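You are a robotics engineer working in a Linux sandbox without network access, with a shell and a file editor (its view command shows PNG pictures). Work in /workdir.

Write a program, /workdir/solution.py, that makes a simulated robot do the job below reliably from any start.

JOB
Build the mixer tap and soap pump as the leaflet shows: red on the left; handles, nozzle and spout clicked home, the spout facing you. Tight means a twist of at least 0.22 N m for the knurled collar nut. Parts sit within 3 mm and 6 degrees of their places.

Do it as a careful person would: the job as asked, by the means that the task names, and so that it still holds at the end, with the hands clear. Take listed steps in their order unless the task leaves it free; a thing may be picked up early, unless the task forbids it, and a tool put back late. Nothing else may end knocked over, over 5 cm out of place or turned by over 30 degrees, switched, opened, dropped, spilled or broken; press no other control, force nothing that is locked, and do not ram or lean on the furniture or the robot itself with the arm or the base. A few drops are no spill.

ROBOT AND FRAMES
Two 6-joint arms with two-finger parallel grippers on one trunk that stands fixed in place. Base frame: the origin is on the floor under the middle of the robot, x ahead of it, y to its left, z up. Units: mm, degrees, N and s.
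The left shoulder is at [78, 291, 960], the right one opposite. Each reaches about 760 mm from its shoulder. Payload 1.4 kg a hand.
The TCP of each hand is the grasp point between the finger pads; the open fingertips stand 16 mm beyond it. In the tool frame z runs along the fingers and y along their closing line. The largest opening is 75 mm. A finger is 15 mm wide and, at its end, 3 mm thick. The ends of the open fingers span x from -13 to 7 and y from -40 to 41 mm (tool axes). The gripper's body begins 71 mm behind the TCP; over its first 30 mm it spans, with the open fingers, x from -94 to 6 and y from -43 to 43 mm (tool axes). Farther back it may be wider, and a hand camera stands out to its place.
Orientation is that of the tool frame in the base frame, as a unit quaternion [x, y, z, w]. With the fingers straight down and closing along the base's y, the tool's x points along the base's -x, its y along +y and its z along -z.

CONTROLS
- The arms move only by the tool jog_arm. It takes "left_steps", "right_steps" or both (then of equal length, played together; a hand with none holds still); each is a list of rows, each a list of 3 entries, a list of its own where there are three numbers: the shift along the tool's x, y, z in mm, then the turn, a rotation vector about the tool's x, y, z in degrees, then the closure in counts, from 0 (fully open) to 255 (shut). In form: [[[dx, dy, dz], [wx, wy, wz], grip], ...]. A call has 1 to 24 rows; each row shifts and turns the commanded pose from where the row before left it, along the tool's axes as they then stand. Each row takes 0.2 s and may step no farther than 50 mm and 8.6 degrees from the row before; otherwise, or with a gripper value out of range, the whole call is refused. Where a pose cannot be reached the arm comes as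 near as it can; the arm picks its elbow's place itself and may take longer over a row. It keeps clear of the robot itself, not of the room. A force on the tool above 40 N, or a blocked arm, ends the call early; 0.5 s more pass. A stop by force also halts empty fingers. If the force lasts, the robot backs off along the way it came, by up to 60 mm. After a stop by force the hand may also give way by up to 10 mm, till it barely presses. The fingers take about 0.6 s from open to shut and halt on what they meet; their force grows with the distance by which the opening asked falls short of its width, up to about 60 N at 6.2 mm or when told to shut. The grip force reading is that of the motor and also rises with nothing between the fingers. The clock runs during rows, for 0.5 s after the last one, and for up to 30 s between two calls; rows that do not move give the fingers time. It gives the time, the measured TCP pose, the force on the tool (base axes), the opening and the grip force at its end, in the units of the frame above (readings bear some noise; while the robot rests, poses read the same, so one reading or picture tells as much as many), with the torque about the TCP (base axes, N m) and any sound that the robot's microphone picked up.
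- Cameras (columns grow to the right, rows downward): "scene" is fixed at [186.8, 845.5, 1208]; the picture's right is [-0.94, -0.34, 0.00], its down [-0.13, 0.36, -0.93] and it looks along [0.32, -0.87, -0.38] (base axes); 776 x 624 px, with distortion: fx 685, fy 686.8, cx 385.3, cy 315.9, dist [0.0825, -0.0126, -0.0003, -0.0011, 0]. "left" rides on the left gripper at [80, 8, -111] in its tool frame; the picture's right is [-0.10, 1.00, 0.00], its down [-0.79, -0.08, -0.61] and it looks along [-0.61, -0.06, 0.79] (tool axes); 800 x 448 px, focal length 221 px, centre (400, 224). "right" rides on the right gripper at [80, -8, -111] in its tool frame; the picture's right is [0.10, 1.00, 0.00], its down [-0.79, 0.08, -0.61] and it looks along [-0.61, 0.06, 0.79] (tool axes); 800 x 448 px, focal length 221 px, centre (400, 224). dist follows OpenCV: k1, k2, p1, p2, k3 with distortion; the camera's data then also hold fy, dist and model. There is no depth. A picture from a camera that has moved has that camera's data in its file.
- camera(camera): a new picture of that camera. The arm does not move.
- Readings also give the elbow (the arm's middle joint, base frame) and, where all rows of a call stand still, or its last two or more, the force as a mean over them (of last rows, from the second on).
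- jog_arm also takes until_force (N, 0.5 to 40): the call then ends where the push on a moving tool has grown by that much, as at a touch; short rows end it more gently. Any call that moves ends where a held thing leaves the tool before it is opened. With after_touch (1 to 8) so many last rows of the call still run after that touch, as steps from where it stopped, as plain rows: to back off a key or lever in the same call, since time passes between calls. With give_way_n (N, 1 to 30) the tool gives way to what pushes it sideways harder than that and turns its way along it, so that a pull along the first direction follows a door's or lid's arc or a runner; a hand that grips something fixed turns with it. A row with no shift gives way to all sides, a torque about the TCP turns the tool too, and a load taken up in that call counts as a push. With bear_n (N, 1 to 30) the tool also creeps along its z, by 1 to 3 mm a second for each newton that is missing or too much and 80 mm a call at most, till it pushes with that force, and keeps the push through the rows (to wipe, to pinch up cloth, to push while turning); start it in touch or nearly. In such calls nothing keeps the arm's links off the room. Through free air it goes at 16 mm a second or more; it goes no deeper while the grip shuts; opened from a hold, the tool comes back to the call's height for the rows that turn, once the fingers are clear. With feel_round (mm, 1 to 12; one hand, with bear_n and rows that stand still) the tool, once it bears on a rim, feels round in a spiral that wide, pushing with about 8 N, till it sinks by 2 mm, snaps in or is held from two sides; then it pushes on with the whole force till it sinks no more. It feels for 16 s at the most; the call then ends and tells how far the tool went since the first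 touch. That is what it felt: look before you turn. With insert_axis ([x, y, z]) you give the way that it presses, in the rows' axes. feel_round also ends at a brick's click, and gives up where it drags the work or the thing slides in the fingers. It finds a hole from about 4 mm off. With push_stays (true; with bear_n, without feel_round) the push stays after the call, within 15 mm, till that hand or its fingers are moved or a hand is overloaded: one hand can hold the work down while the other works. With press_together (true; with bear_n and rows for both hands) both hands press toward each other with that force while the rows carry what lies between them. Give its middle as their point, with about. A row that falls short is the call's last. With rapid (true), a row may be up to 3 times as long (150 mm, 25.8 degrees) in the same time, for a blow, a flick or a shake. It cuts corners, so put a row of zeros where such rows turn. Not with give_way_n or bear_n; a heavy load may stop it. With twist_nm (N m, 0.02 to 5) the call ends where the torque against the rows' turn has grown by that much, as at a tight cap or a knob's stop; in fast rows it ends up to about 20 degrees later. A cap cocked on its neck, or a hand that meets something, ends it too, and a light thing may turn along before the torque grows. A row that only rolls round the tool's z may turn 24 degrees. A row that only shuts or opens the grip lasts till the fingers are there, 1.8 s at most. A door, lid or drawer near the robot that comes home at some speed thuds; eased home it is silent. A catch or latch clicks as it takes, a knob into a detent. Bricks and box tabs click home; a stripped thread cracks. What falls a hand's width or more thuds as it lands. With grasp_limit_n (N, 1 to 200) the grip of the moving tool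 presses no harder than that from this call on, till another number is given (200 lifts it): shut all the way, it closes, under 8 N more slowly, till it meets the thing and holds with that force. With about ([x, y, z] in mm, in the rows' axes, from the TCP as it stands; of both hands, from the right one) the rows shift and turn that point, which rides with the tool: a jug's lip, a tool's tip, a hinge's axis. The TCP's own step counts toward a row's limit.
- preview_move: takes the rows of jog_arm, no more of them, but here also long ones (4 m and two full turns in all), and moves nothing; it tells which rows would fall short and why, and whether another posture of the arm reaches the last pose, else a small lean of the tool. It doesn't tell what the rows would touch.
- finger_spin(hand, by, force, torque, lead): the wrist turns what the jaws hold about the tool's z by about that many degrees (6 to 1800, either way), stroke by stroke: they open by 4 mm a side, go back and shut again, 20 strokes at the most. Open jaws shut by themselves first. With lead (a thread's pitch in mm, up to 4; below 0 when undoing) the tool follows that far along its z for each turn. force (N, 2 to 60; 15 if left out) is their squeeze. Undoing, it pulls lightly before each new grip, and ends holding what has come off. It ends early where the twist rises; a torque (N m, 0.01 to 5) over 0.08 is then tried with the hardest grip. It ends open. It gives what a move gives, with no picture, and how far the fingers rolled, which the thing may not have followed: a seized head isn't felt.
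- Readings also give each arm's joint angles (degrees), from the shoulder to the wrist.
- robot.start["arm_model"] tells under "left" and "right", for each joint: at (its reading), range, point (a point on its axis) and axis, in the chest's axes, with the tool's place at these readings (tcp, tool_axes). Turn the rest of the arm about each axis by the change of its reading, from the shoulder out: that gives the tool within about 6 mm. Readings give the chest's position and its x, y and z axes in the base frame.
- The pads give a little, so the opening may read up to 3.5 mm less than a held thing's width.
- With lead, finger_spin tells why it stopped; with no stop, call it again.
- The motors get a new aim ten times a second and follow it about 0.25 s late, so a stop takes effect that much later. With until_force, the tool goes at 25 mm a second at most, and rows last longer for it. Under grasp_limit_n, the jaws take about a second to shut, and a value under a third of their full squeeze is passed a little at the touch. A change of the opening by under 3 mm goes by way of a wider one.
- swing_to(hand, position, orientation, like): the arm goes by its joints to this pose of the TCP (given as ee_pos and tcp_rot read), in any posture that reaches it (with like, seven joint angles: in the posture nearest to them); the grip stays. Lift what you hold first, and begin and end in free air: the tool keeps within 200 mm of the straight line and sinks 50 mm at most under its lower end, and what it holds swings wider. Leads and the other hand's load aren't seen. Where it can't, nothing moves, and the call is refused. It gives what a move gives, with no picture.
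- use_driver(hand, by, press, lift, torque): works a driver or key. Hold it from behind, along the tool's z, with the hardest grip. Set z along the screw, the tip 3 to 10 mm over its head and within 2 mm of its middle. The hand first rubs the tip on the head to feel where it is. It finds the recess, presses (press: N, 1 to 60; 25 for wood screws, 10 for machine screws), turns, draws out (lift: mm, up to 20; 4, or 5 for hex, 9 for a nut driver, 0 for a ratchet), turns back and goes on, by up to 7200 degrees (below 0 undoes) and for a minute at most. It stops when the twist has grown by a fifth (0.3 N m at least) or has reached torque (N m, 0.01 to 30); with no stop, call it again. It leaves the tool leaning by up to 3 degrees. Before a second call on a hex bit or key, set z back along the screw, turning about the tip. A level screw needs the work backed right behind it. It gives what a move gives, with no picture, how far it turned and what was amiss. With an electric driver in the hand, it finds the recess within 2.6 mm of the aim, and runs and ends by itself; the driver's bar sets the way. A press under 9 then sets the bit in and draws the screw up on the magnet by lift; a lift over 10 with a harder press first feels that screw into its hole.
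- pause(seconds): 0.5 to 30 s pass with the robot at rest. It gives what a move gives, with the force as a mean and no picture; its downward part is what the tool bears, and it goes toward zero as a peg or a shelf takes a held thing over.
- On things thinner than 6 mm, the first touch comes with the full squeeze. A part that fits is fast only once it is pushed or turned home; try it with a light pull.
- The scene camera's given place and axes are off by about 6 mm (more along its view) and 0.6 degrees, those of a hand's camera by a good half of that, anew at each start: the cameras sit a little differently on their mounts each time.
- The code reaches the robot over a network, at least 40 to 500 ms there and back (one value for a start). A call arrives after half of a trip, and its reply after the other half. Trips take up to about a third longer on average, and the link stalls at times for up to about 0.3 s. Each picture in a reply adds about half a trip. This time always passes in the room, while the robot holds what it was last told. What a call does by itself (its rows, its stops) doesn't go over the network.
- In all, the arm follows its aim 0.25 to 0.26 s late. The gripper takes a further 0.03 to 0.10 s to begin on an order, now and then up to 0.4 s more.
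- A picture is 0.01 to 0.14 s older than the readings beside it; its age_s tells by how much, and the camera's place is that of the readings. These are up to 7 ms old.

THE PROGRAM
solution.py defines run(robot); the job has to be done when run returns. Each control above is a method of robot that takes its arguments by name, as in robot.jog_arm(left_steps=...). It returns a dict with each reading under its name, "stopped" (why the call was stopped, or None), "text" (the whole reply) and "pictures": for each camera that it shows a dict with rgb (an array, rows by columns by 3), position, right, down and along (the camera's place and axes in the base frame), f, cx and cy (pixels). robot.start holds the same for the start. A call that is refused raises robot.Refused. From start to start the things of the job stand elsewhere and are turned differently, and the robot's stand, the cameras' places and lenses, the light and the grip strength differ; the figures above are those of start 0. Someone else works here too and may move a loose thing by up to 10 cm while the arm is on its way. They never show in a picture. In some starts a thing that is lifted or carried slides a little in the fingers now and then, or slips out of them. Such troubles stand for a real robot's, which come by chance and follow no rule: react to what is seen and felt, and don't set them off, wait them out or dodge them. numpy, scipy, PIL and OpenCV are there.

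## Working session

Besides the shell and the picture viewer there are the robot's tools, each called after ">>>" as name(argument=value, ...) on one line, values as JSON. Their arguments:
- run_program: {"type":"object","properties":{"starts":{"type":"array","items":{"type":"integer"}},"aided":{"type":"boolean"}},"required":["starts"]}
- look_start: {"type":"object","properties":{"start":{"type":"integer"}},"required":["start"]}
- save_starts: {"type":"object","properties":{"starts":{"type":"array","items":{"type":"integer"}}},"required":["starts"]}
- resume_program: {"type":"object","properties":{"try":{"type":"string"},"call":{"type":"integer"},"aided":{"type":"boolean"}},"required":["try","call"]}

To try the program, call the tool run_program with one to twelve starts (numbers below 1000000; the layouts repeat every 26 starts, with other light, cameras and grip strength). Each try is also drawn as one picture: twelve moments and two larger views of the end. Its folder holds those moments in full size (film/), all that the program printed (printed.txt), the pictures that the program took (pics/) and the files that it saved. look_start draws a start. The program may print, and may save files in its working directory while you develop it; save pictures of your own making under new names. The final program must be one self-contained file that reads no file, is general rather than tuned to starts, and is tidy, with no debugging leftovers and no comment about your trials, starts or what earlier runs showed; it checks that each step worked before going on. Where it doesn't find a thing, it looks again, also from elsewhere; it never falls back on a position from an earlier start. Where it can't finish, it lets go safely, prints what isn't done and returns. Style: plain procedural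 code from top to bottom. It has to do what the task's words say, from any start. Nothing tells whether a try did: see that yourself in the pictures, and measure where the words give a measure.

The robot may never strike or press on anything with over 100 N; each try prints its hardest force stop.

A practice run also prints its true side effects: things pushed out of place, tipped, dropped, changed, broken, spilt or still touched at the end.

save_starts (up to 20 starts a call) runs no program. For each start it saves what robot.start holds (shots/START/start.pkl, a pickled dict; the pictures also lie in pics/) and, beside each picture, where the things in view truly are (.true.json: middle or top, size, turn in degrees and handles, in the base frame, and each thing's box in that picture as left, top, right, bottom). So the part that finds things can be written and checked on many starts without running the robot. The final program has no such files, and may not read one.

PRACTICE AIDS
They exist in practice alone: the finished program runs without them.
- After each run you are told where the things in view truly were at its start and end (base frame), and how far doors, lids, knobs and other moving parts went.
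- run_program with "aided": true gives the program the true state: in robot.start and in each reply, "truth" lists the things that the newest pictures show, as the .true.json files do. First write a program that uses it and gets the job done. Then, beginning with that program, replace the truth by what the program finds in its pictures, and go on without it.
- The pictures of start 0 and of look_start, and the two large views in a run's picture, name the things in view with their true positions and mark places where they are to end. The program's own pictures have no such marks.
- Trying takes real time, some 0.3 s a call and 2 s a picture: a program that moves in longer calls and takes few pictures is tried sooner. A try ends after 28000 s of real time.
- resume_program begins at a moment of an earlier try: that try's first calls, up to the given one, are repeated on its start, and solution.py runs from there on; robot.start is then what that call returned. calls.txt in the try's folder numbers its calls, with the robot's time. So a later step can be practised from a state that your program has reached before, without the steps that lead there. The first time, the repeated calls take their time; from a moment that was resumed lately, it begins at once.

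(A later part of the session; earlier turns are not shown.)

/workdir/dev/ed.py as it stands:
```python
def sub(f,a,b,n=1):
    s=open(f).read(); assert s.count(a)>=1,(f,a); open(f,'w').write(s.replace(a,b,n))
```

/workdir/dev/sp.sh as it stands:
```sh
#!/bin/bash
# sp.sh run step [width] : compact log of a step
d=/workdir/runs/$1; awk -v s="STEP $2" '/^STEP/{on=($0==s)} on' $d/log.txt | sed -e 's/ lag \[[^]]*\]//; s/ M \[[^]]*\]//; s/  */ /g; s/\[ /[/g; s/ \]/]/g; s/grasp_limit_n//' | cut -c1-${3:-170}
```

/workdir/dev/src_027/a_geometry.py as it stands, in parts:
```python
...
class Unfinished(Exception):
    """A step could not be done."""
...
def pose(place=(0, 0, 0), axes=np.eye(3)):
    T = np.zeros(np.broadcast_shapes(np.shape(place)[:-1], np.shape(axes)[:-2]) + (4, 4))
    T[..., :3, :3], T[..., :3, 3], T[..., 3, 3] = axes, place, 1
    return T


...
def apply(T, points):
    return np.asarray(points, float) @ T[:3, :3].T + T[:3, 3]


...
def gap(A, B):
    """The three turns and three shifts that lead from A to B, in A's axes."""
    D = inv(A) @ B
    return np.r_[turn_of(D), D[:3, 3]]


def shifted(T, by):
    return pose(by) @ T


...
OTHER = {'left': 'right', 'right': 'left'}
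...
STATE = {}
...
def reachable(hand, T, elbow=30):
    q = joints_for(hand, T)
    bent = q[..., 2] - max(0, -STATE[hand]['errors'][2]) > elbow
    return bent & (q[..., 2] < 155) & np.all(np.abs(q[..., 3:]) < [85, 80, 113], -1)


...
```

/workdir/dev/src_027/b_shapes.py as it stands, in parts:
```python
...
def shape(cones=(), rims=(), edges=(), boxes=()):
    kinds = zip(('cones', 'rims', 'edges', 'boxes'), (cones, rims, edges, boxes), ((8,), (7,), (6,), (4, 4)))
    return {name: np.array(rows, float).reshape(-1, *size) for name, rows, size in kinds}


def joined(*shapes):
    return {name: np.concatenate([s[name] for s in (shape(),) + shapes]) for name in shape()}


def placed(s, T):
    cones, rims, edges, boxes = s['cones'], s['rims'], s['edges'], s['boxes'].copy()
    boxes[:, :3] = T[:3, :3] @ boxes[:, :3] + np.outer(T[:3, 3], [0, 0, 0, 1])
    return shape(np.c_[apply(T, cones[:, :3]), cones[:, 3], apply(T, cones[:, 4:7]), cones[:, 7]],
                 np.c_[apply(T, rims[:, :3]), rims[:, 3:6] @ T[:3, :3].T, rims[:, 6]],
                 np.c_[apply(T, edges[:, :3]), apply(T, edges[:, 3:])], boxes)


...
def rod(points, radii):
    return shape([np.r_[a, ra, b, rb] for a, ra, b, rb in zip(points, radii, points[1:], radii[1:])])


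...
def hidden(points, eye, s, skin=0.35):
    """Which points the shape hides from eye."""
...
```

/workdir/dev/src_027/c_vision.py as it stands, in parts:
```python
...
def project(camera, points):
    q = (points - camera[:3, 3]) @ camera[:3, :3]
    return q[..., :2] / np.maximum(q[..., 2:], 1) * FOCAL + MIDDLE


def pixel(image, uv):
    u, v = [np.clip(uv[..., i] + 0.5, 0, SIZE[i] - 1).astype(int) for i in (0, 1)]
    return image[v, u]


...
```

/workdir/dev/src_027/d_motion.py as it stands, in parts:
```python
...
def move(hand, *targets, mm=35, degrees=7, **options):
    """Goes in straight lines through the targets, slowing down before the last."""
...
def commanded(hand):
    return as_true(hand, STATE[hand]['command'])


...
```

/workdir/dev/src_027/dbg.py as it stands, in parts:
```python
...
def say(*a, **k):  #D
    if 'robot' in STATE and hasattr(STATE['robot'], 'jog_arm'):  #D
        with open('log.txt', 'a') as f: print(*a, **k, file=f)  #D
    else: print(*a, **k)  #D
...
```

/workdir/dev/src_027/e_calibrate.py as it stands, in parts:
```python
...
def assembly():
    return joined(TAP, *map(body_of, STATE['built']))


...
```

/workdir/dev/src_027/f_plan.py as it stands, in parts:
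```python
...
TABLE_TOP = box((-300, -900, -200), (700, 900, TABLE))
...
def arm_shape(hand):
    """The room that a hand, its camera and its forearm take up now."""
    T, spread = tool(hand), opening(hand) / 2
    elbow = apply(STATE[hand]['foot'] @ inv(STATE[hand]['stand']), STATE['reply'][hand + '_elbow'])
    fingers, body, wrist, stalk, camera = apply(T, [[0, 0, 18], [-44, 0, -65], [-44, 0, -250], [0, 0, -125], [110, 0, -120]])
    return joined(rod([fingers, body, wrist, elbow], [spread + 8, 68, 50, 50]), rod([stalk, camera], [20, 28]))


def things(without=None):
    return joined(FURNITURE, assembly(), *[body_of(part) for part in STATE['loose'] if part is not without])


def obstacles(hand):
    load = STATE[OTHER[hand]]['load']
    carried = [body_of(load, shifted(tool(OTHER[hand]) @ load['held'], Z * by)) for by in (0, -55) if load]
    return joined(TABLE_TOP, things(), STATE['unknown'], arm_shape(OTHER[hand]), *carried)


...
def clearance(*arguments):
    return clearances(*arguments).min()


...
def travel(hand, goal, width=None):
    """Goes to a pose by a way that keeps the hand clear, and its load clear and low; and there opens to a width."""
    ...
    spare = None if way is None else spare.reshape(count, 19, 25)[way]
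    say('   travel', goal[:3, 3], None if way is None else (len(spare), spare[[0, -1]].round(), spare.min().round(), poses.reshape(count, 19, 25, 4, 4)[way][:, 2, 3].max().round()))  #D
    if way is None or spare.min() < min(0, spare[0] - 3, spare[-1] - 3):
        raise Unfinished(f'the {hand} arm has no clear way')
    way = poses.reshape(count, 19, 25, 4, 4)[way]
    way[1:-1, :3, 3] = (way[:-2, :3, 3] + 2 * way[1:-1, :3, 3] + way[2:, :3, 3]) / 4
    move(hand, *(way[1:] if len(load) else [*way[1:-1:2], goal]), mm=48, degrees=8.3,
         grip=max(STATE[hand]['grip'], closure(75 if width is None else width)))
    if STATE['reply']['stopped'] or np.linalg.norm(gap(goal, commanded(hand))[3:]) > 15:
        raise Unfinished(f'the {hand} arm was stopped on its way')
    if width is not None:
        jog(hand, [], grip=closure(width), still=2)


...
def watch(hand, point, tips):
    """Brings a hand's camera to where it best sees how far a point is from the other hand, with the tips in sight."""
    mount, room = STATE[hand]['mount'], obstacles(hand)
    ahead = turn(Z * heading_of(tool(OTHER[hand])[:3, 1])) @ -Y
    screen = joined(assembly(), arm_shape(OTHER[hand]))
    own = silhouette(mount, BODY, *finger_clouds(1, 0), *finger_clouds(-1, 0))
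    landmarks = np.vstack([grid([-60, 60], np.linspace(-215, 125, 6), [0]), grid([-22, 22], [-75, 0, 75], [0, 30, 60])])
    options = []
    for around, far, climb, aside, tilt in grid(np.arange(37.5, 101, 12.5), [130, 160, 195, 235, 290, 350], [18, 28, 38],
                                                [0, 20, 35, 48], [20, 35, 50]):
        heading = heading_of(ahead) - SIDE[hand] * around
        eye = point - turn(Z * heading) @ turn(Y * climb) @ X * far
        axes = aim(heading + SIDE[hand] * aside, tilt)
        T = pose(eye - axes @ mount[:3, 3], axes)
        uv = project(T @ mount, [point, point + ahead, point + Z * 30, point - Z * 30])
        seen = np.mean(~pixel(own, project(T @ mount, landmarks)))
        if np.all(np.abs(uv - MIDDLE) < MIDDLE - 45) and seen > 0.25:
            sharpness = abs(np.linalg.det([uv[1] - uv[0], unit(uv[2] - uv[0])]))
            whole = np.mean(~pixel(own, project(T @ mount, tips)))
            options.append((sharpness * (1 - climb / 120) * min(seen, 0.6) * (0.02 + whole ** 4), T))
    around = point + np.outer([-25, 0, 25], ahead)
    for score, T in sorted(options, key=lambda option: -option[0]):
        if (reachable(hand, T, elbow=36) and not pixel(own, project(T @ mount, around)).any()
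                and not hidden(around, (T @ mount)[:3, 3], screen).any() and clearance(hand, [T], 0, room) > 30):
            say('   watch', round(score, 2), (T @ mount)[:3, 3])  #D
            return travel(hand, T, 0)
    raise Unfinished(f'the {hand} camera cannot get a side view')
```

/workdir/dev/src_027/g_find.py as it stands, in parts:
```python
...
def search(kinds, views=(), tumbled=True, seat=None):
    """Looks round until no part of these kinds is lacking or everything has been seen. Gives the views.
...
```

```bash
cd /workdir/dev; export OMP_NUM_THREADS=1; python3 - <<'E'
from ed import sub
f='src/f_plan.py'
sub(f,"""    screen = joined(assembly(), arm_shape(OTHER[hand]))
""","")
s=open(f).read(); a=s.index("    for score, T in sorted(options, key=lambda option: -option[0]):\n        if (reachable(hand, T, elbow=36)"); b=s.index("    raise Unfinished(f'the {hand} camera cannot get")
open(f,'w').write(s[:a]+"""    for screen, elbow, spare in ((placed(arm_shape(OTHER[hand]), pose(Z * 3)), 36, 30), (shape(), 30, 22)):
        for score, T in sorted(options, key=lambda option: -option[0]):
            if (reachable(hand, T, elbow) and not pixel(own, project(T @ mount, around)).any()
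                    and not hidden(around, (T @ mount)[:3, 3], joined(assembly(), screen)).any()
                    and clearance(hand, [T], 0, room) > spare):
                say('   watch', round(score, 2), (T @ mount)[:3, 3], elbow)  #D
                return travel(hand, T, 0)
"""+s[b:])
sub(f,"""    return joined(TABLE_TOP, things(), STATE['unknown'], arm_shape(OTHER[hand]), *carried)""",
"""    shoulder = rod(apply(STATE[hand]['foot'], [Z * -150, Z * 60]), [58, 58])
    return joined(TABLE_TOP, things(), STATE['unknown'], shoulder, arm_shape(OTHER[hand]), *carried)""")
sub(f,"""    if STATE['reply']['stopped'] or np.linalg.norm(gap(goal, commanded(hand))[3:]) > 15:
""","""    if STATE['reply']['stopped'] or np.linalg.norm(gap(goal, commanded(hand))[3:]) > 15:
        if 'would meet' in STATE['reply']['text']:
            move(hand, shifted(commanded(hand), Z * 50), mm=15)
""")
E
cat > st.py <<'E'
import sys,re,glob,numpy as np,collections
D=collections.defaultdict(lambda:collections.defaultdict(list))
for r in sorted(sum([glob.glob(f'/workdir/runs/{a}_*') for a in sys.argv[1:]],[])):
    step=None; n=0
    for l in open(r+'/log.txt'):
        w=l.split()
        if l.startswith('STEP'): step=l[5:].strip(); n=0; nb=0; D[step]['F'].append(0)
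        elif step is None: continue
        elif l.startswith('   miss'): n+=1
        elif l.startswith('   BASE'): D[step]['rounds'].append(n); n=0; nb+=1; D[step]['base'].append(w[1]+('*' if nb>1 else '')+('s' if 'snap' in l else ''))
        elif l.startswith('   seen'): D[step]['seen'].append('%s/%.2f'%(w[2],max(map(float,re.findall(r'-?\d+\.\d*',l)))))
        elif l.startswith('   locate'): D[step]['locate'].append(float(w[-1]))
        m=re.search(r' F \[([^\]]*)\]',l)
        if m and step: D[step]['F'][-1]=max(D[step]['F'][-1],round(np.linalg.norm(eval(m.group(1)))))
for s,d in D.items():
    print(s); print('   rounds',*d['rounds'],'| F',*d['F'],'| locate',*sorted(d['locate'])[:4]); print('   base',*d['base']); print('   seen',*d['seen'])
E
python3 st.py 027
```

```text
gap
   rounds | F 6 0 21 0 5 0 8 0 0 0 | locate 0.3 0.32 0.33 0.34
   base
   seen
soap pump flange
   rounds 4 4 7 5 5 2 4 2 6 | F 7 5 1 9 3 3 2 6 5 3 | locate 0.48 0.51 0.53 0.56
   base -22.1 -21.9 -22.4 -21.9 -22.1 -22.3 -21.9 -22.0 -22.3
   seen 1/0.53 0/0.62 1/0.54 0/0.62 0/0.57 0/0.50 0/0.60 1/0.58 1/0.59
spout bush
   rounds 4 7 4 5 2 3 2 3 2 | F 5 4 4 4 3 6 8 5 5 | locate 0.72 0.74 0.74 0.75
   base 36.6 36.7 36.5 36.1 36.3 36.8 37.0 36.5 36.2
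   seen -1/0.63 -1/0.57 -1/0.63 -1/0.65 -1/0.60 -1/0.72 -1/0.68 -1/0.72 1/0.60
red cartridge
   rounds 4 2 2 2 3 6 3 7 6 | F 11 11 9 10 9 9 9 9 8 | locate 0.44 0.48 0.5 0.5
   base 37.2 37.7 37.7 37.5 37.2 37.4 37.4 36.5 37.3
   seen 2/0.45 2/0.44 -2/0.42 2/0.41 3/0.44 3/0.39 3/0.39 2/0.44 2/0.42
blue cartridge
   rounds 6 4 6 2 5 2 3 3 3 | F 11 11 11 9 11 8 10 8 9 | locate 0.55 0.59 0.61 0.64
   base 37.6 36.9 37.5 37.9 36.9 37.0 36.9 37.5 36.9
   seen 3/0.43 4/0.50 4/0.45 2/0.52 3/0.44 2/0.41 2/0.45 2/0.42 3/0.51
left collar nut
   rounds 3 3 3 3 2 2 6 6 2 | F 6 6 6 5 8 5 5 6 6 | locate 0.88 0.9 0.9 0.9
   base 57.8 57.4 57.6 57.5 57.5 57.6 57.6 57.4 57.5
   seen 1/0.71 1/0.71 1/0.71 1/0.71 1/0.75 1/0.73 0/0.73 1/0.73 1/0.73
right collar nut
   rounds 5 4 8 3 5 2 8 2 | F 6 5 6 5 7 6 5 6 | locate 0.83 0.83 0.84 0.86
   base 57.3 57.5 57.7 57.4 57.8 57.3 57.5 57.5
   seen 1/0.72 1/0.76 1/0.70 1/0.74 1/0.77 1/0.69 1/0.72 1/0.74
trim ring
   rounds 4 3 8 3 2 3 3 4 | F 3 3 4 3 3 5 3 3 | locate 0.05 0.54 0.59 0.59
   base 62.3 61.9 62.0 62.6 62.1 62.7 62.4 62.7
   seen 0/0.52 1/0.51 1/0.54 1/0.58 1/0.61 1/0.48 1/0.50 0/0.50
left shroud
   rounds 5 2 7 3 4 2 4 4 | F 3 3 3 2 3 4 3 9 | locate 0.41 0.42 0.44 0.48
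   base 50.5 50.7 50.7 50.4 50.8 50.6 50.7 50.5
   seen 1/0.46 1/0.44 -1/0.46 1/0.51 1/0.47 1/0.45 1/0.46 1/0.45
right shroud
   rounds 3 5 5 2 3 2 4 4 | F 4 5 3 4 4 3 14 4 | locate 0.49 0.5 0.51 0.51
   base 50.6 50.3 50.4 50.3 49.7 50.6 53.1 50.4
   seen 1/0.39 0/0.37 1/0.36 1/0.42 0/0.40 1/0.35 6/0.19 1/0.47
soap pump
   rounds 2 6 9 2 7 2 2 7 | F 4 4 6 3 4 2 3 3 | locate 0.53 0.58 0.6 0.62
   base -30.3 -30.6 -29.9 -30.6 -30.6 -30.4 -30.6 -30.4
   seen 1/0.44 0/0.46 0/0.45 1/0.43 1/0.41 0/0.36 1/0.42 0/0.46
soap nozzle
   rounds 5 3 3 2 4 4 4 2 | F 10 9 9 10 11 11 24 10 | locate 0.02 0.48 0.51 0.52
   base 37.2s 37.7s 37.4s 37.5s 36.4s 37.3s 36.5s 37.7s
   seen 1/0.53 2/0.60 1/0.57 2/0.55 1/0.62 1/0.45 1/0.53 2/0.60
red handle
   rounds 3 3 4 2 5 3 7 3 | F 7 4 4 6 15 13 7 4 | locate 0.34 0.35 0.35 0.37
   base 75.9s 75.9s 76.2s 76.3s 74.2s 75.9s 75.3s 75.6s
   seen 0/0.40 0/0.33 0/0.45 0/0.39 0/0.39 0/0.43 0/0.34 1/0.42
blue handle
   rounds 3 5 4 2 4 2 2 5 6 | F 5 8 7 3 5 3 22 14 | locate 0.35 0.36 0.38 0.38
   base 75.4s 75.9s 75.3s 75.9s 75.4s 76.6s 72.8 75.8*s 75.2s
   seen 1/0.40 0/0.36 0/0.39 1/0.44 0/0.42 0/0.43 0/0.35 1/0.40
spout
   rounds 5 6 7 7 3 7 4 6 5 | F 8 5 7 5 8 6 7 6 | locate 0.33 0.35 0.36 0.38
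   base 29.8s 28.6 28.6*s 29.7s 29.6s 29.6s 29.6s 29.9s 29.3s
   seen 0/0.60 -2/0.46 -2/0.57 -1/0.56 -1/0.48 -1/0.54 1/0.57 -1/0.55
```

```bash
cd /workdir/dev; export OMP_NUM_THREADS=1; ./sp.sh 027_start38 "right shroud" 150 | grep -v "^ tap" | tail -22; cat tr.py | head -20; ./sp.sh 027_start38 "blue handle" 150 | grep -v "^ tap" | tail -42
```

```text
 held [0.15 0.18 0. 0.06 -0.01 0.] [0.48 0.58] at [0.69 -74.47 91.75] [0.11 -0.05]
 miss [-0.09 0.1 -0.11 0.75 0.42 0.75]
 531 l 942.2 [-9.4 -69.7 114.6] h-41 t49.9 F [-0.73, 0.78, -0.29] w 47.5 48.3 
 held [-0.01 -0.13 0. -0.33 0.03 0.1] [0.47 0.64] at [0.22 -74.67 93.35] [0.11 0.22]
 miss [-0.12 0.2 -0.24 0.39 0.11 2.28]
 534 l 944.4 [-8.2 -70.2 112.9] h-41 t50.0 F [-0.26, 0.05, 0.09] w 47.5 48.5 
 535 l 946.0 [-8.9 -70. 105.5] h-41 t49.7 F [1.03, -0.82, -0.17] w 47.5 48.4 
 536 l 947.8 [-8.7 -69.8 101.1] h-41 t49.8 F [1.12, -0.97, -0.39] w 47.5 48.1 
 537 l 949.7 [-8.5 -70.2 96.1] h-41 t49.8 F [-1.09, 1.12, -0.37] w 47.5 48.0 
 538 l 951.7 [-7.9 -70.5 91.5] h-41 t50.0 F [-1.6, 1.38, -0.75] w 47.5 48.2 
 539 l 953.5 [-7.8 -70.7 86.1] h-40 t50.1 F [-0.49, 0.76, 2.93] w 47.5 47.8 
 540 l 955.3 [-7.3 -71.7 82.7] h-40 t50.4 F [-0.68, 0.53, 3.77] w 47.6 47.4 
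 541 l 956.8 [-6.8 -71.4 81.3] h-40 t50.3 F [-3.82, 3.92, 5.82] w 47.6 47.4 
 542 l 958.4 [-7.5 -70.5 76.4] h-41 t50.2 F [-1.95, 1.99, 5.74] w 47.0 46.4 
 543 l 960.0 [-7. -70.6 75.4] h-41 t50.4 F [-3.52, 3.42, 7.59] w 47.1 46.1 
 544 l 961.5 [-7.9 -71.7 74.5] h-41 t50.8 F [-5.3, 5.19, 11.43] w 47.0 46.2 
 BASE 53.1 []
 545 l 962.5 [-7.2 -71.3 75.5] h-41 t50.6 F [-2.9, 3.8, 5.4] w 47.0 45.0 
 546 l 964.7 [-7.2 -70.8 77.6] h-41 t50.7 F [-1.03, 1.01, 0.0] w 61.3 0.0 
 547 l 966.5 [-7.1 -72. 98.8] h-41 t50.6 F [-0.65, 0.72, -0.46] w 61.3 0.0 
 seen shroud 6 [0.08 0.12 0.13 0.09 0.01 0.07 0.16 0.18 0.19 0.15 0.1 0.14 0.1 0.05 -0.08]
MARK right_shroud 549 MB 210 cpu 101 threads 1 1 07:01
import pickle,sys,numpy as np
np.set_printoptions(linewidth=200,precision=1,suppress=True)
S=pickle.load(open(f'/workdir/runs/{sys.argv[1]}/state.pkl','rb')); name=sys.argv[2]; a,b=map(int,sys.argv[3:5]); last={}
O=np.array([540,15,795.])
if int(sys.argv[1].split('start')[1])%26 in (11,12): O[1]-=100
for l in S['log']:
    if a<=l['call']<=b:
        for t in l.get('truth',[]):
            if name in t['name'] and 'centre' in t:
                v=np.r_[np.array(t['centre'])-O,t.get('yaw',0) or 0,t.get('tilt',0) or 0]
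                if t['name'] not in last or np.abs(v-last[t['name']]).max()>0.9: print(l['call'],t['name'],v); last[t['name']]=v
 miss [0.15 0.59 0.21 -4.32 0.39 8.17]
 728 r 1266.9 [-3.6 -76.3 117.8] h-0 t29.9 F [-1.07, -0.44, -1.12] w 64.6 48.3 
 held [0.17 -0.2 -0.19 -0.06 -0.06 0.08] [0.3 0.42] at [0.33 -74.85 90.12] [-0.16 0.03]
 miss [-0.11 -0.06 0.1 0.33 0.16 -0.92]
 731 r 1270.9 [-3.5 -75.8 114.9] h-0 t30.0 F [0.2, 0.1, -0.46] w 64.6 48.5 
 732 r 1272.5 [-4.2 -76.4 111.8] h-0 t29.9 F [0.28, 0.08, -0.18] w 64.6 48.6 
 733 r 1274.2 [-4.3 -76.7 109.3] h-0 t30.1 F [-1.93, -0.16, 8.61] w 64.6 48.2 
 734 r 1275.8 [-4.1 -76.5 108.8] h-0 t30.3 F [-2.26, -0.62, 11.04] w 64.6 48.4 
 735 r 1277.4 [-4. -76.4 108.3] h-0 t30.2 F [-4.12, -0.55, 11.53] w 64.6 48.5 
 736 r 1279.0 [-3.4 -76.7 107.3] h-0 t30.6 F [-5.24, -1.03, 14.69] w 64.6 48.4 
 737 r 1280.5 [-3. -76.6 106.4] h-0 t30.6 F [-5.63, -0.62, 16.63] w 64.6 48.5 
 738 r 1282.1 [-3. -76.9 101.6] h-0 t30.5 F [-6.13, -1.41, 14.52] w 64.6 48.8 
 739 r 1283.7 [-3. -76.9 101.2] h-0 t30.6 F [-6.26, -1.11, 18.02] w 64.6 48.7 
 740 r 1284.8 [-3.1 -76.9 100.8] h-0 t30.6 F [-7.73, -1.65, 18.75] w 64.6 47.7 
 741 r 1286.0 [-3.3 -76.7 100.4] h-0 t30.7 F [-8.07, -1.36, 20.74] w 64.6 48.7 
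 BASE 72.8 []
 742 r 1288.2 [-3.4 -76.5 115.8] h-0 t30.1 F [0.2, -0.5, -1.4] w 64.6 48.6 
 743 r 1290.3 [-7.3 -76.8 125.7] h-0 t29.6 F [0.39, 0.49, -0.31] w 64.6 48.9 
 held [0.19 7.39 0.14 -0.38 0.09 0.36] [0.3 0.37] at [-5.69 -74.93 98.55] [7.42 -0.21]
 miss [0.21 7.44 -0.07 -5.69 0.07 7.55]
 746 r 1295.2 [-6.5 -77.3 118.2] h-0 t36.7 F [-0.01, 0.05, -0.53] w 64.6 47.9 
 held [-0.01 -0.03 0.22 0.01 0.09 -0.05] [0.25 0.42] at [-1.06 -75.73 91.4] [0.37 0.09]
 miss [-0.08 0.39 0.32 -1.07 -0.77 0.43]
 749 r 1299.7 [-4.3 -76.2 116.6] h-1 t37.3 F [-0.33, 0.05, -0.08] w 64.6 48.3 
 held [-0.19 0.05 -0.13 0.2 -0.02 -0.05] [0.22 0.4] at [1.13 -74.08 89.72] [-0.16 0.17]
 miss [-0.04 -0.2 0. 1. 0.96 -1.25]
 752 r 1303.9 [-4.7 -76. 117.9] h-0 t37.1 F [0.06, 0.01, -0.11] w 64.6 48.6 
 held [0.11 -0.31 0.17 -0.21 0.03 0.1] [0.24 0.44] at [0.68 -74.17 91.25] [-0.05 -0.]
 miss [-0.07 0.16 0.13 0.77 0.79 0.19]
 755 r 1308.0 [-5.6 -76.9 117.4] h-0 t37.2 F [-0.88, -0.47, -0.44] w 64.6 47.9 
 held [0.01 -0.08 0.27 -0.12 0.06 -0.] [0.23 0.42] at [-0.5 -75.13 90.51] [-0.17 0.18]
 miss [-0.19 -0.12 0.12 -0.43 -0.17 -0.48]
 758 r 1311.5 [-6. -77.2 113.9] h-0 t37.1 F [0.85, -0.09, -0.82] w 64.6 48.9 
 759 r 1313.1 [-5.4 -77.1 111.6] h-1 t37.2 F [-0.57, 0.04, 0.15] w 64.6 48.8 
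 760 r 1315.1 [-5.9 -76.3 104.9] h-1 t37.2 F [0.13, 0.41, -0.13] w 64.6 48.7 
 761 r 1316.6 [-5.5 -76.9 103.8] h-1 t37.3 F [-1.74, -0.12, 1.94] w 64.6 48.6 
 762 r 1317.8 [-5.8 -76.3 102.6] h-1 t37.2 F [-1.38, -0.76, 1.87] w 64.6 48.3 heard: snap
 BASE 75.8 ['snap']
 763 r 1319.2 [-5.6 -76.2 100.8] h-1 t37.6 F [0.49, 0.07, 0.45] w 74.9 0.0 
 764 r 1321.0 [-3.2 -76.1 130.3] h-1 t37.9 F [0.02, -0.08, -0.62] w 74.9 0.0 
 seen handle 0 [0.17 0.24 0.35 0.35 0.28 0.19 0.15 0.11 0.08 0.08 0.1 0.08 0.06 0.04 0.07]
MARK blue_handle 766 MB 210 cpu 157 threads 1 1 07:11
```

```bash
cd /workdir/dev; export OMP_NUM_THREADS=1; ./sp.sh 027_start27 "spout" 150 | grep -v "^ tap" | tail -60
```

```text
 miss [0.14 -0.25 -0.13 1.87 0.53 -1.5]
 752 r 1358.2 [6.8 -4.1 186.9] h-264 t61.1 F [0.79, 0.14, -1.8] w 17.4 53.5 
 held [-0.2 0.24 0.15 0.29 0.07 0.06] [0.62 0.5] at [0.48 0.35 79.33] [-0.22 0.11]
 miss [-0.05 0.08 0.01 -0.29 -0.41 -0.03]
 755 r 1362.3 [6.1 -4.9 182.9] h-264 t61.1 F [2.83, 1.07, -1.3] w 17.4 53.0 
 756 r 1363.9 [6.6 -4.2 179.9] h-264 t61.1 F [2.42, 0.64, -1.3] w 17.4 52.8 
 757 r 1365.9 [6.6 -4.9 173.2] h-264 t61.2 F [2.61, 0.65, -1.42] w 17.4 52.8 
 758 r 1367.9 [5. -4.3 169.3] h-264 t61.3 F [0.96, 0.38, -1.14] w 17.4 53.1 
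 759 r 1369.8 [5.3 -3.9 162.9] h-264 t61.3 F [0.53, 0.02, -1.32] w 17.4 53.4 
 760 r 1371.6 [5. -4.7 156.] h-264 t61.3 F [2.54, 0.82, -1.43] w 17.4 53.3 
 761 r 1373.6 [4.6 -4.3 150.8] h-265 t61.3 F [1.02, 0.27, -1.37] w 17.4 53.1 
 762 r 1375.6 [4.6 -4.2 146.3] h-265 t61.2 F [-3.14, -0.95, -1.52] w 17.4 53.5 
 763 r 1377.6 [4. -4.9 139.1] h-265 t61.2 F [-0.22, 0.11, -1.41] w 17.4 53.0 
 764 r 1379.4 [4.4 -5.6 137.5] h-265 t61.2 F [-0.15, 0.03, -1.55] w 17.4 52.7 
 765 r 1381.0 [4. -5.1 136.7] h-265 t61.4 F [-2.64, -0.96, 0.19] w 17.4 53.5 
 766 r 1382.1 [3.9 -4.3 136.2] h-265 t61.4 F [-0.88, -1.39, 1.78] w 17.4 52.9 
 BASE 28.6 []
 767 r 1385.1 [6.9 -3. 189.5] h-264 t61.7 F [-2.1, -0.5, -1.9] w 17.4 53.1 
 768 r 1387.1 [5.3 -8. 189.] h-266 t59.4 F [1.35, 0.12, -1.33] w 17.4 53.3 
 held [0.13 0.25 0.17 0.54 0.08 -0.3] [0.62 0.54] at [4.62 -6.31 82.43] [-1.57 1.89]
 miss [1.88 1.58 -0.73 -4.62 6.31 3.13]
 771 r 1393.3 [4.1 -4.7 185.2] h-265 t61.6 F [2.75, 0.86, -1.41] w 17.4 52.8 
 held [-0.11 0.06 -0.16 -0.34 0. 0.24] [0.61 0.53] at [1.26 0.26 78.45] [-0.35 -0.22]
 miss [-0.24 0.29 -0.05 -1.16 -0.47 -0.97]
 774 r 1400.0 [2.9 -5.9 186.] h-265 t61.4 F [2.89, 0.98, -1.44] w 17.4 53.2 
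 held [0.01 0.01 -0.14 -0.42 0.01 0.28] [0.6 0.51] at [-2.18 -0.86 79.22] [0.42 0.05]
 miss [0.04 -0.42 -0.13 2.18 0.57 -0.26]
 777 r 1404.7 [2.7 -5.2 186.6] h-265 t61.3 F [3.2, 0.57, -1.23] w 17.4 52.9 
 held [-0.03 -0.08 -0.15 -0.2 -0.01 0.07] [0.61 0.53] at [-0.64 0.09 80.4] [-0.24 -0.02]
 miss [0.04 0.22 -0.11 0.67 -0.14 1.06]
 780 r 1409.0 [3.9 -5.8 187.3] h-265 t61.0 F [1.99, 0.56, -1.48] w 17.4 52.5 
 held [-0.01 0.06 0.01 0.23 0.06 -0.08] [0.62 0.56] at [-0.65 -1.54 80.84] [0.17 0.29]
 miss [0.26 -0.18 -0.12 0.62 1.63 1.59]
 783 r 1413.3 [4.5 -4.4 186.1] h-265 t61.4 F [0.21, 0.26, -2.01] w 17.4 52.9 
 held [-0.07 -0.06 -0.12 -0.06 -0.03 -0.01] [0.62 0.54] at [1.51 0.5 80.01] [-0.74 -0.01]
 miss [0.04 0.7 0.17 -1.42 -0.48 0.72]
 786 r 1418.0 [4.1 -5.2 184.7] h-265 t61.4 F [2.97, 0.84, -1.19] w 17.4 53.2 
 held [-0. -0.08 0.01 -0.17 -0.04 0.05] [0.59 0.5] at [-0.64 -0.1 77.91] [0.41 -0.22]
 miss [-0.17 -0.4 -0.14 0.67 0.08 -1.41]
 789 r 1422.2 [4.6 -5.1 181.5] h-265 t61.5 F [2.45, 0.67, -1.5] w 17.4 52.9 
 790 r 1423.8 [5.1 -5. 178.1] h-265 t61.5 F [2.26, 0.5, -1.51] w 17.4 52.8 
 791 r 1425.5 [4.6 -4.7 171.7] h-265 t61.6 F [2.73, 0.45, -1.39] w 17.4 52.6 
 792 r 1427.3 [4.9 -5.1 166.9] h-265 t61.5 F [0.67, -0.16, -1.57] w 17.4 52.6 
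 793 r 1429.3 [5.2 -5.1 161.1] h-265 t61.6 F [-1.76, -0.46, -2.23] w 17.4 52.8 
 794 r 1431.1 [5. -5.3 154.1] h-265 t61.5 F [0.51, 0.0, -1.49] w 17.4 52.4 
 795 r 1433.1 [3.8 -4.5 147.6] h-265 t61.6 F [1.57, 0.15, -1.62] w 17.4 53.3 
 796 r 1435.1 [4.5 -4.6 142.9] h-265 t61.5 F [-2.53, -0.86, -3.02] w 17.4 53.4 
 797 r 1436.8 [3.7 -4.5 138.6] h-265 t61.5 F [-2.27, -0.99, -2.19] w 17.4 53.0 
 798 r 1438.4 [3.4 -4.2 137.4] h-265 t61.7 F [-2.41, -1.26, -2.06] w 17.4 53.0 
 799 r 1440.0 [2.3 -4. 135.4] h-265 t62.0 F [-3.78, -2.61, 0.97] w 17.4 53.5 heard: snap
 BASE 28.6 ['snap']
 800 r 1441.4 [4.9 -3.2 137.] h-265 t62.4 F [-2.17, -0.81, 0.02] w 31.4 0.0 
 801 r 1443.4 [9.6 -34.8 156.7] h-265 t62.6 F [-2.62, -0.2, -0.5] w 31.4 0.0 
 seen spout -2 [0.46 0.45 0.42 0.41 0.39 0.37 0.35 0.33 0.3 0.28 0.27 0.27 0.27 0.27 0.25]
MARK spout 803 MB 199 cpu 184 threads 1 1 07:14
 travel [-284.93 366.44 213.21] (15, array([44., 44.]), np.float64(44.0), np.float64(213.0))
 804 l 1447.6 [-285.2 365.3 214.2] h18 t15.4 F [-0.1, -0.6, -0.8] w 0.0 41.2 
 travel [-289.93 -411.58 186.59] (26, array([13., 44.]), np.float64(13.0), np.float64(187.0))
 805 r 1453.5 [-277.2 -396.7 183.7] h-14 t16.1 F [1.2, -1.0, 0.2] w 31.4 0.0 
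 806 r 1454.5 [-289.9 -411.1 184.4] h-18 t15.0 F [0.6, -0.8, 0.4] w 31.4 0.0 
```

```bash
cd /workdir/dev; ls; wc -l src/*.py main.py; cat main.py
```

```text
base0.py
build.py
c1.py
dims.py
dims2.py
dims3.py
e1.py
ed.py
ef.py
f1.py
f2.py
f3.py
fing.pkl
geo.py
held_cases.pkl
k1.py
kin.py
l1.py
lay.py
lg.sh
lib.py
m1.txt
m11.txt
m12.txt
m7.txt
m8.txt
main.py
main_024.py
main_025.py
main_026.py
main_027.py
mk
mk.sh
mock.py
mont.py
n1.py
n2.py
n3.py
n4.py
n5.py
n6.py
o1.txt
o2.txt
old_handle.py
p1.py
p2.py
p3.py
p4.py
par.pkl
q1.py
q10.py
q11.py
q2.py
q3.py
q4.py
q5.py
q6.py
q7.py
q8.py
q9.py
r1.py
rep.sh
res.sh
s1.py
s2.py
sim0.py
solution.py
sp.sh
src
src_021
src_023
src_024
src_025
src_026
src_027
st.py
t1.py
t2.py
t3.py
t4.py
t5.py
t6.py
t7.py
t8.py
t9.py
tr.py
v1.py
v2.py
v3.py
v4.py
v5.py
vw.py
w1.py
w10.py
w11.py
w12.py
w13.py
w14.py
w15.py
w16.py
w2.py
w3.py
w4.py
w4b.py
w5.py
w6.py
w7.py
w7a.txt
w7b.txt
w8.py
w9.py
x1.py
x2.py
x3.py
x4.py
x5.py
x6.py
x7.py
x8.py
x9.py
xl.py
xlib.py
zoom.py
   154 src/a_geometry.py
   197 src/b_shapes.py
   104 src/b_tparts.py
   146 src/c_vision.py
    80 src/d_motion.py
    24 src/dbg.py
   138 src/e_calibrate.py
   165 src/f_plan.py
   321 src/g_find.py
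   151 src/h_grips.py
   390 src/i_handle.py
   192 main.py
  2062 total


# ---------------------------------------------------------------- the job

def step_of(name, y, seat, mouth, yaw=0, clicks=False):
    """A step of the leaflet: the part, its seat, and the height at which it first meets the tap."""
    return dict(name=name, kind=name.split()[-1], seat=pose((0, y, seat), turn(Z * yaw)), mouth=mouth, clicks=clicks,
                colour={'red': 1, 'blue': -1}.get(name.split()[0], 0))


STEPS = [step_of('soap pump flange', -170, -22.6, 0), step_of('spout bush', 0, 36.2, 62.2),
         step_of('red cartridge', 75, 36, 61.4), step_of('blue cartridge', -75, 36, 61.4),
         step_of('left collar nut', 75, 57, 87), step_of('right collar nut', -75, 57, 87),
         step_of('trim ring', 0, 62.2, 71.2), step_of('left shroud', 75, 50, 87), step_of('right shroud', -75, 50, 87),
         step_of('soap pump', -170, -30.6, 21.4), step_of('soap nozzle', -170, 37.5, 48.4, 180, True),
         step_of('red handle', 75, 76, 87, 0, True), step_of('blue handle', -75, 76, 87, 0, True),
         step_of('spout', 0, 32, 75.3, 180, True)]
NUT_DOWN = 52


def preferred(step):
    """Of the loose parts of the step's kind, the one of its colour, or else the one on its side."""
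    return max(loose(step['kind']), key=lambda part: step['colour'] * part['tint'] if step['colour']
               else step['seat'][1, 3] * part['pose'][1, 3])


def choose(step, brought):
    """The part for a step, searched for if need be: also in its seat, if it has been brought there."""
    rises = np.arange(0, step['mouth'] - step['seat'][2, 3] + 2, 2.0)
    yaws = yaws_of(KINDS[step['kind']], np.eye(3), 15)
    sixes = grid([0], [0], yaws, [0], [0], rises)
    seat = step['seat'] @ nudge(sixes) if brought else None
    views = search([step['kind']], seat=seat)
    if lacking(step['kind']):
        STATE['loose'] = [part for part in STATE['loose'] if part['in_hole'] or part['kind'] == 'rack']
        search([step['kind']], search(list(KINDS), views, tumbled=False)[len(views):], seat=seat)
    if lacking(step['kind']):
        raise Unfinished(f"a {step['kind']} was not found")
    parts = loose(step['kind'])
    if step['colour'] and len(parts) > 1 and abs(parts[0]['tint'] - parts[1]['tint']) < 0.1:
        for part in parts:
            view = look_at(middle_of(part))
            if view:
                locate(view, part, 11)
    return preferred(step)


def hemmed_in(part):
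    """Whether a part lies in the gap between the deck and the leaflet's stand."""
    return middle_of(part)[0] > 40 and -235 < middle_of(part)[1] < 135


def fit(step, seated=True):
    """Brings a part to its seat, or only out of the gap, by way of the table if need be. Starts over after a mishap."""
    mishaps, brought = [], False
    for _ in range(24):
        try:
            part = choose(step, brought)
            if not seated and not hemmed_in(part):
                return part
            next_move = plan(part, step['seat'], step['mouth'] - step['seat'][2, 3] + 25, 3 * len(mishaps), seated)
            if next_move is None:
                say('DRAG', step['name'], part['pose'][:3, 3])  #D
                push_out(part)
                continue
            hand, grip, place, final = next_move
            say('PLAN', step['name'], hand, final, part['pose'][:3, 3], '->', place[:3, 3], 'hold', grip[0], 'tilt', TILTS[grip[1]], 'headings', [round(heading_of((T @ grips_of(part)[0][grip])[:3, 1]) - 90) for T in (part['pose'], place)], 'lean %.0f' % np.degrees(np.arccos(np.clip(place[2, 2], -1, 1))))  #D
            reach_for(hand, part, grip)
            if step['colour'] and preferred(step) is not part:
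                continue
            in_place = part['in_hole'] and not final and np.linalg.norm((place - part['pose'])[:2, 3]) < 20
            grasp(hand, part)
            if in_place:
                swivel(hand, part, gap(part['pose'], place)[2], 4)
                continue
            lift_out(hand, part)
            if not final:
                set_down(hand, part, place)
                continue
            brought = True
            insert(hand, part, place, step)
            if seen_at(hand, part, step['seat'])[1] < 0.12:
                STATE['hint'] = step['seat'][:3, 3]
                raise Unfinished(f"the {step['name']} is not in its seat")
            return dict(part, pose=step['seat'])
        except Unfinished as mishap:
            say('MISHAP', mishap, STATE.get('calls'))  #D
            mishaps.append(mishap)
            STATE['shaken'] = list(STATE['built'])
            if len(mishaps) > 7 or 'not found' in str(mishap):
                raise
            empty_hands()
    raise Unfinished(f"the {step['name']} could not be brought to its seat")


def straighten(part):
    """Looks at a part that swivels in its seat, and turns it back if it has been knocked round."""
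    seat, STATE['built'] = part['pose'], [other for other in STATE['built'] if other is not part]
    for _ in range(5):
        STATE['loose'], STATE['unknown'], views = loose('rack'), room_for(part['kind'], [seat]), []
        for _ in range(2):
            views += filter(None, [look_at(seat[:3, 3] + Z * 18, views)])
        views = [view for view in views if sight_tap(view, STATE['unknown'])]
        part = in_hole(views, part['kind'], seat @ pose(axes=spin(Z, np.arange(0, 360, 2.5))))[1]
        STATE['loose'], STATE['unknown'], off = loose('rack') + [part], shape(), gap(part['pose'], seat)[2]
        say('STRAIGHTEN', len(views), off)  #D
        if abs(off) < 4:
            return
        starts = {hand: ease(hand, part, part['pose'], 40) for hand in SIDE}
        for by in off * np.array([1, 0.6, 0.3]):
            place = swung(part['pose'], seat[:3, 3], by)
            value, hand, grip, _ = best_grip(part, starts, {hand: ease(hand, part, place, 40) for hand in SIDE}, place)
            if value > -np.inf:
                reach_for(hand, part, grip)
                grasp(hand, part)
                swivel(hand, part, by, 0)
                break
    raise Unfinished(f"the {part['kind']} is not straight")


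def empty_hands():
    """Frees both hands, also where a part slips or the way is barred while it is being put down."""
    for hand in SIDE:
        for _ in range(3):
            try:
                let_go(hand)
            except Unfinished:
                continue
        if STATE[hand]['load']:
            release(hand)


def get_bearings():
    """Learns the errors of both arms and finds the rack and the parts."""
    if RESUME: return resume(STATE['robot'], RESUME)  #D
    views = []
    for hand in SIDE:
        move(hand, home(hand))
    STATE['tag'] = 'cal'  #D
    for hand in SIDE:
        views.append(calibrate(hand))
        note_cast(views[-1])
    STATE['tag'] = 'survey'  #D
    views = search(['rack'], views[0][1:] + views[1][1:], tumbled=False)
    if lacking('rack'):
        raise Unfinished('the rack was not found')
    search(list(KINDS), views, tumbled=False)


def clear_gap():
    """Gets a handle out of the gap while the tap is bare and leaves more room for it."""
    STATE['tag'] = 'gap'; say('STEP gap')  #D
    for step in STEPS:
        if STATE['built']: return  #D
        if step['kind'] == 'handle':
            try:
                fit(step, seated=False)
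            except Unfinished:
                empty_hands()


def run(robot):
    set_up(robot)
    to_do = list(STEPS)
    try:
        get_bearings()
        mark('bearings'); to_do = to_do[len(STATE['built']) if RESUME else 0:]  #D
        clear_gap()
        while to_do:
            say('STEP', to_do[0]['name']); STATE['tag'] = to_do[0]['name']  #D
            part = fit(to_do[0])
            if part['kind'] == 'nut':
                part['pose'] = pose(np.r_[part['pose'][:2, 3], NUT_DOWN])
                tighten(part['pose'][:3, 3])
            STATE['built'].append(part)
            mark(to_do[0]['name'].replace(' ', '_'))  #D
            to_do.pop(0)
        for part in STATE['shaken']:
            if part['kind'] == 'nozzle':
                straighten(part)
        print('The mixer tap and the soap pump are built.')
    except Exception as problem:
        import traceback; say('FAILED', problem, '' if isinstance(problem, Unfinished) else traceback.format_exc())  #D
        print(f'Stopped: {problem}. Not done:', ', '.join(step['name'] for step in to_do))
        empty_hands()
    finally:  #D
        dump()  #D
    for hand in SIDE:
        try:
            go_home(hand)
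        except Unfinished:
            move(hand, shifted(commanded(hand), Z * 60))
```

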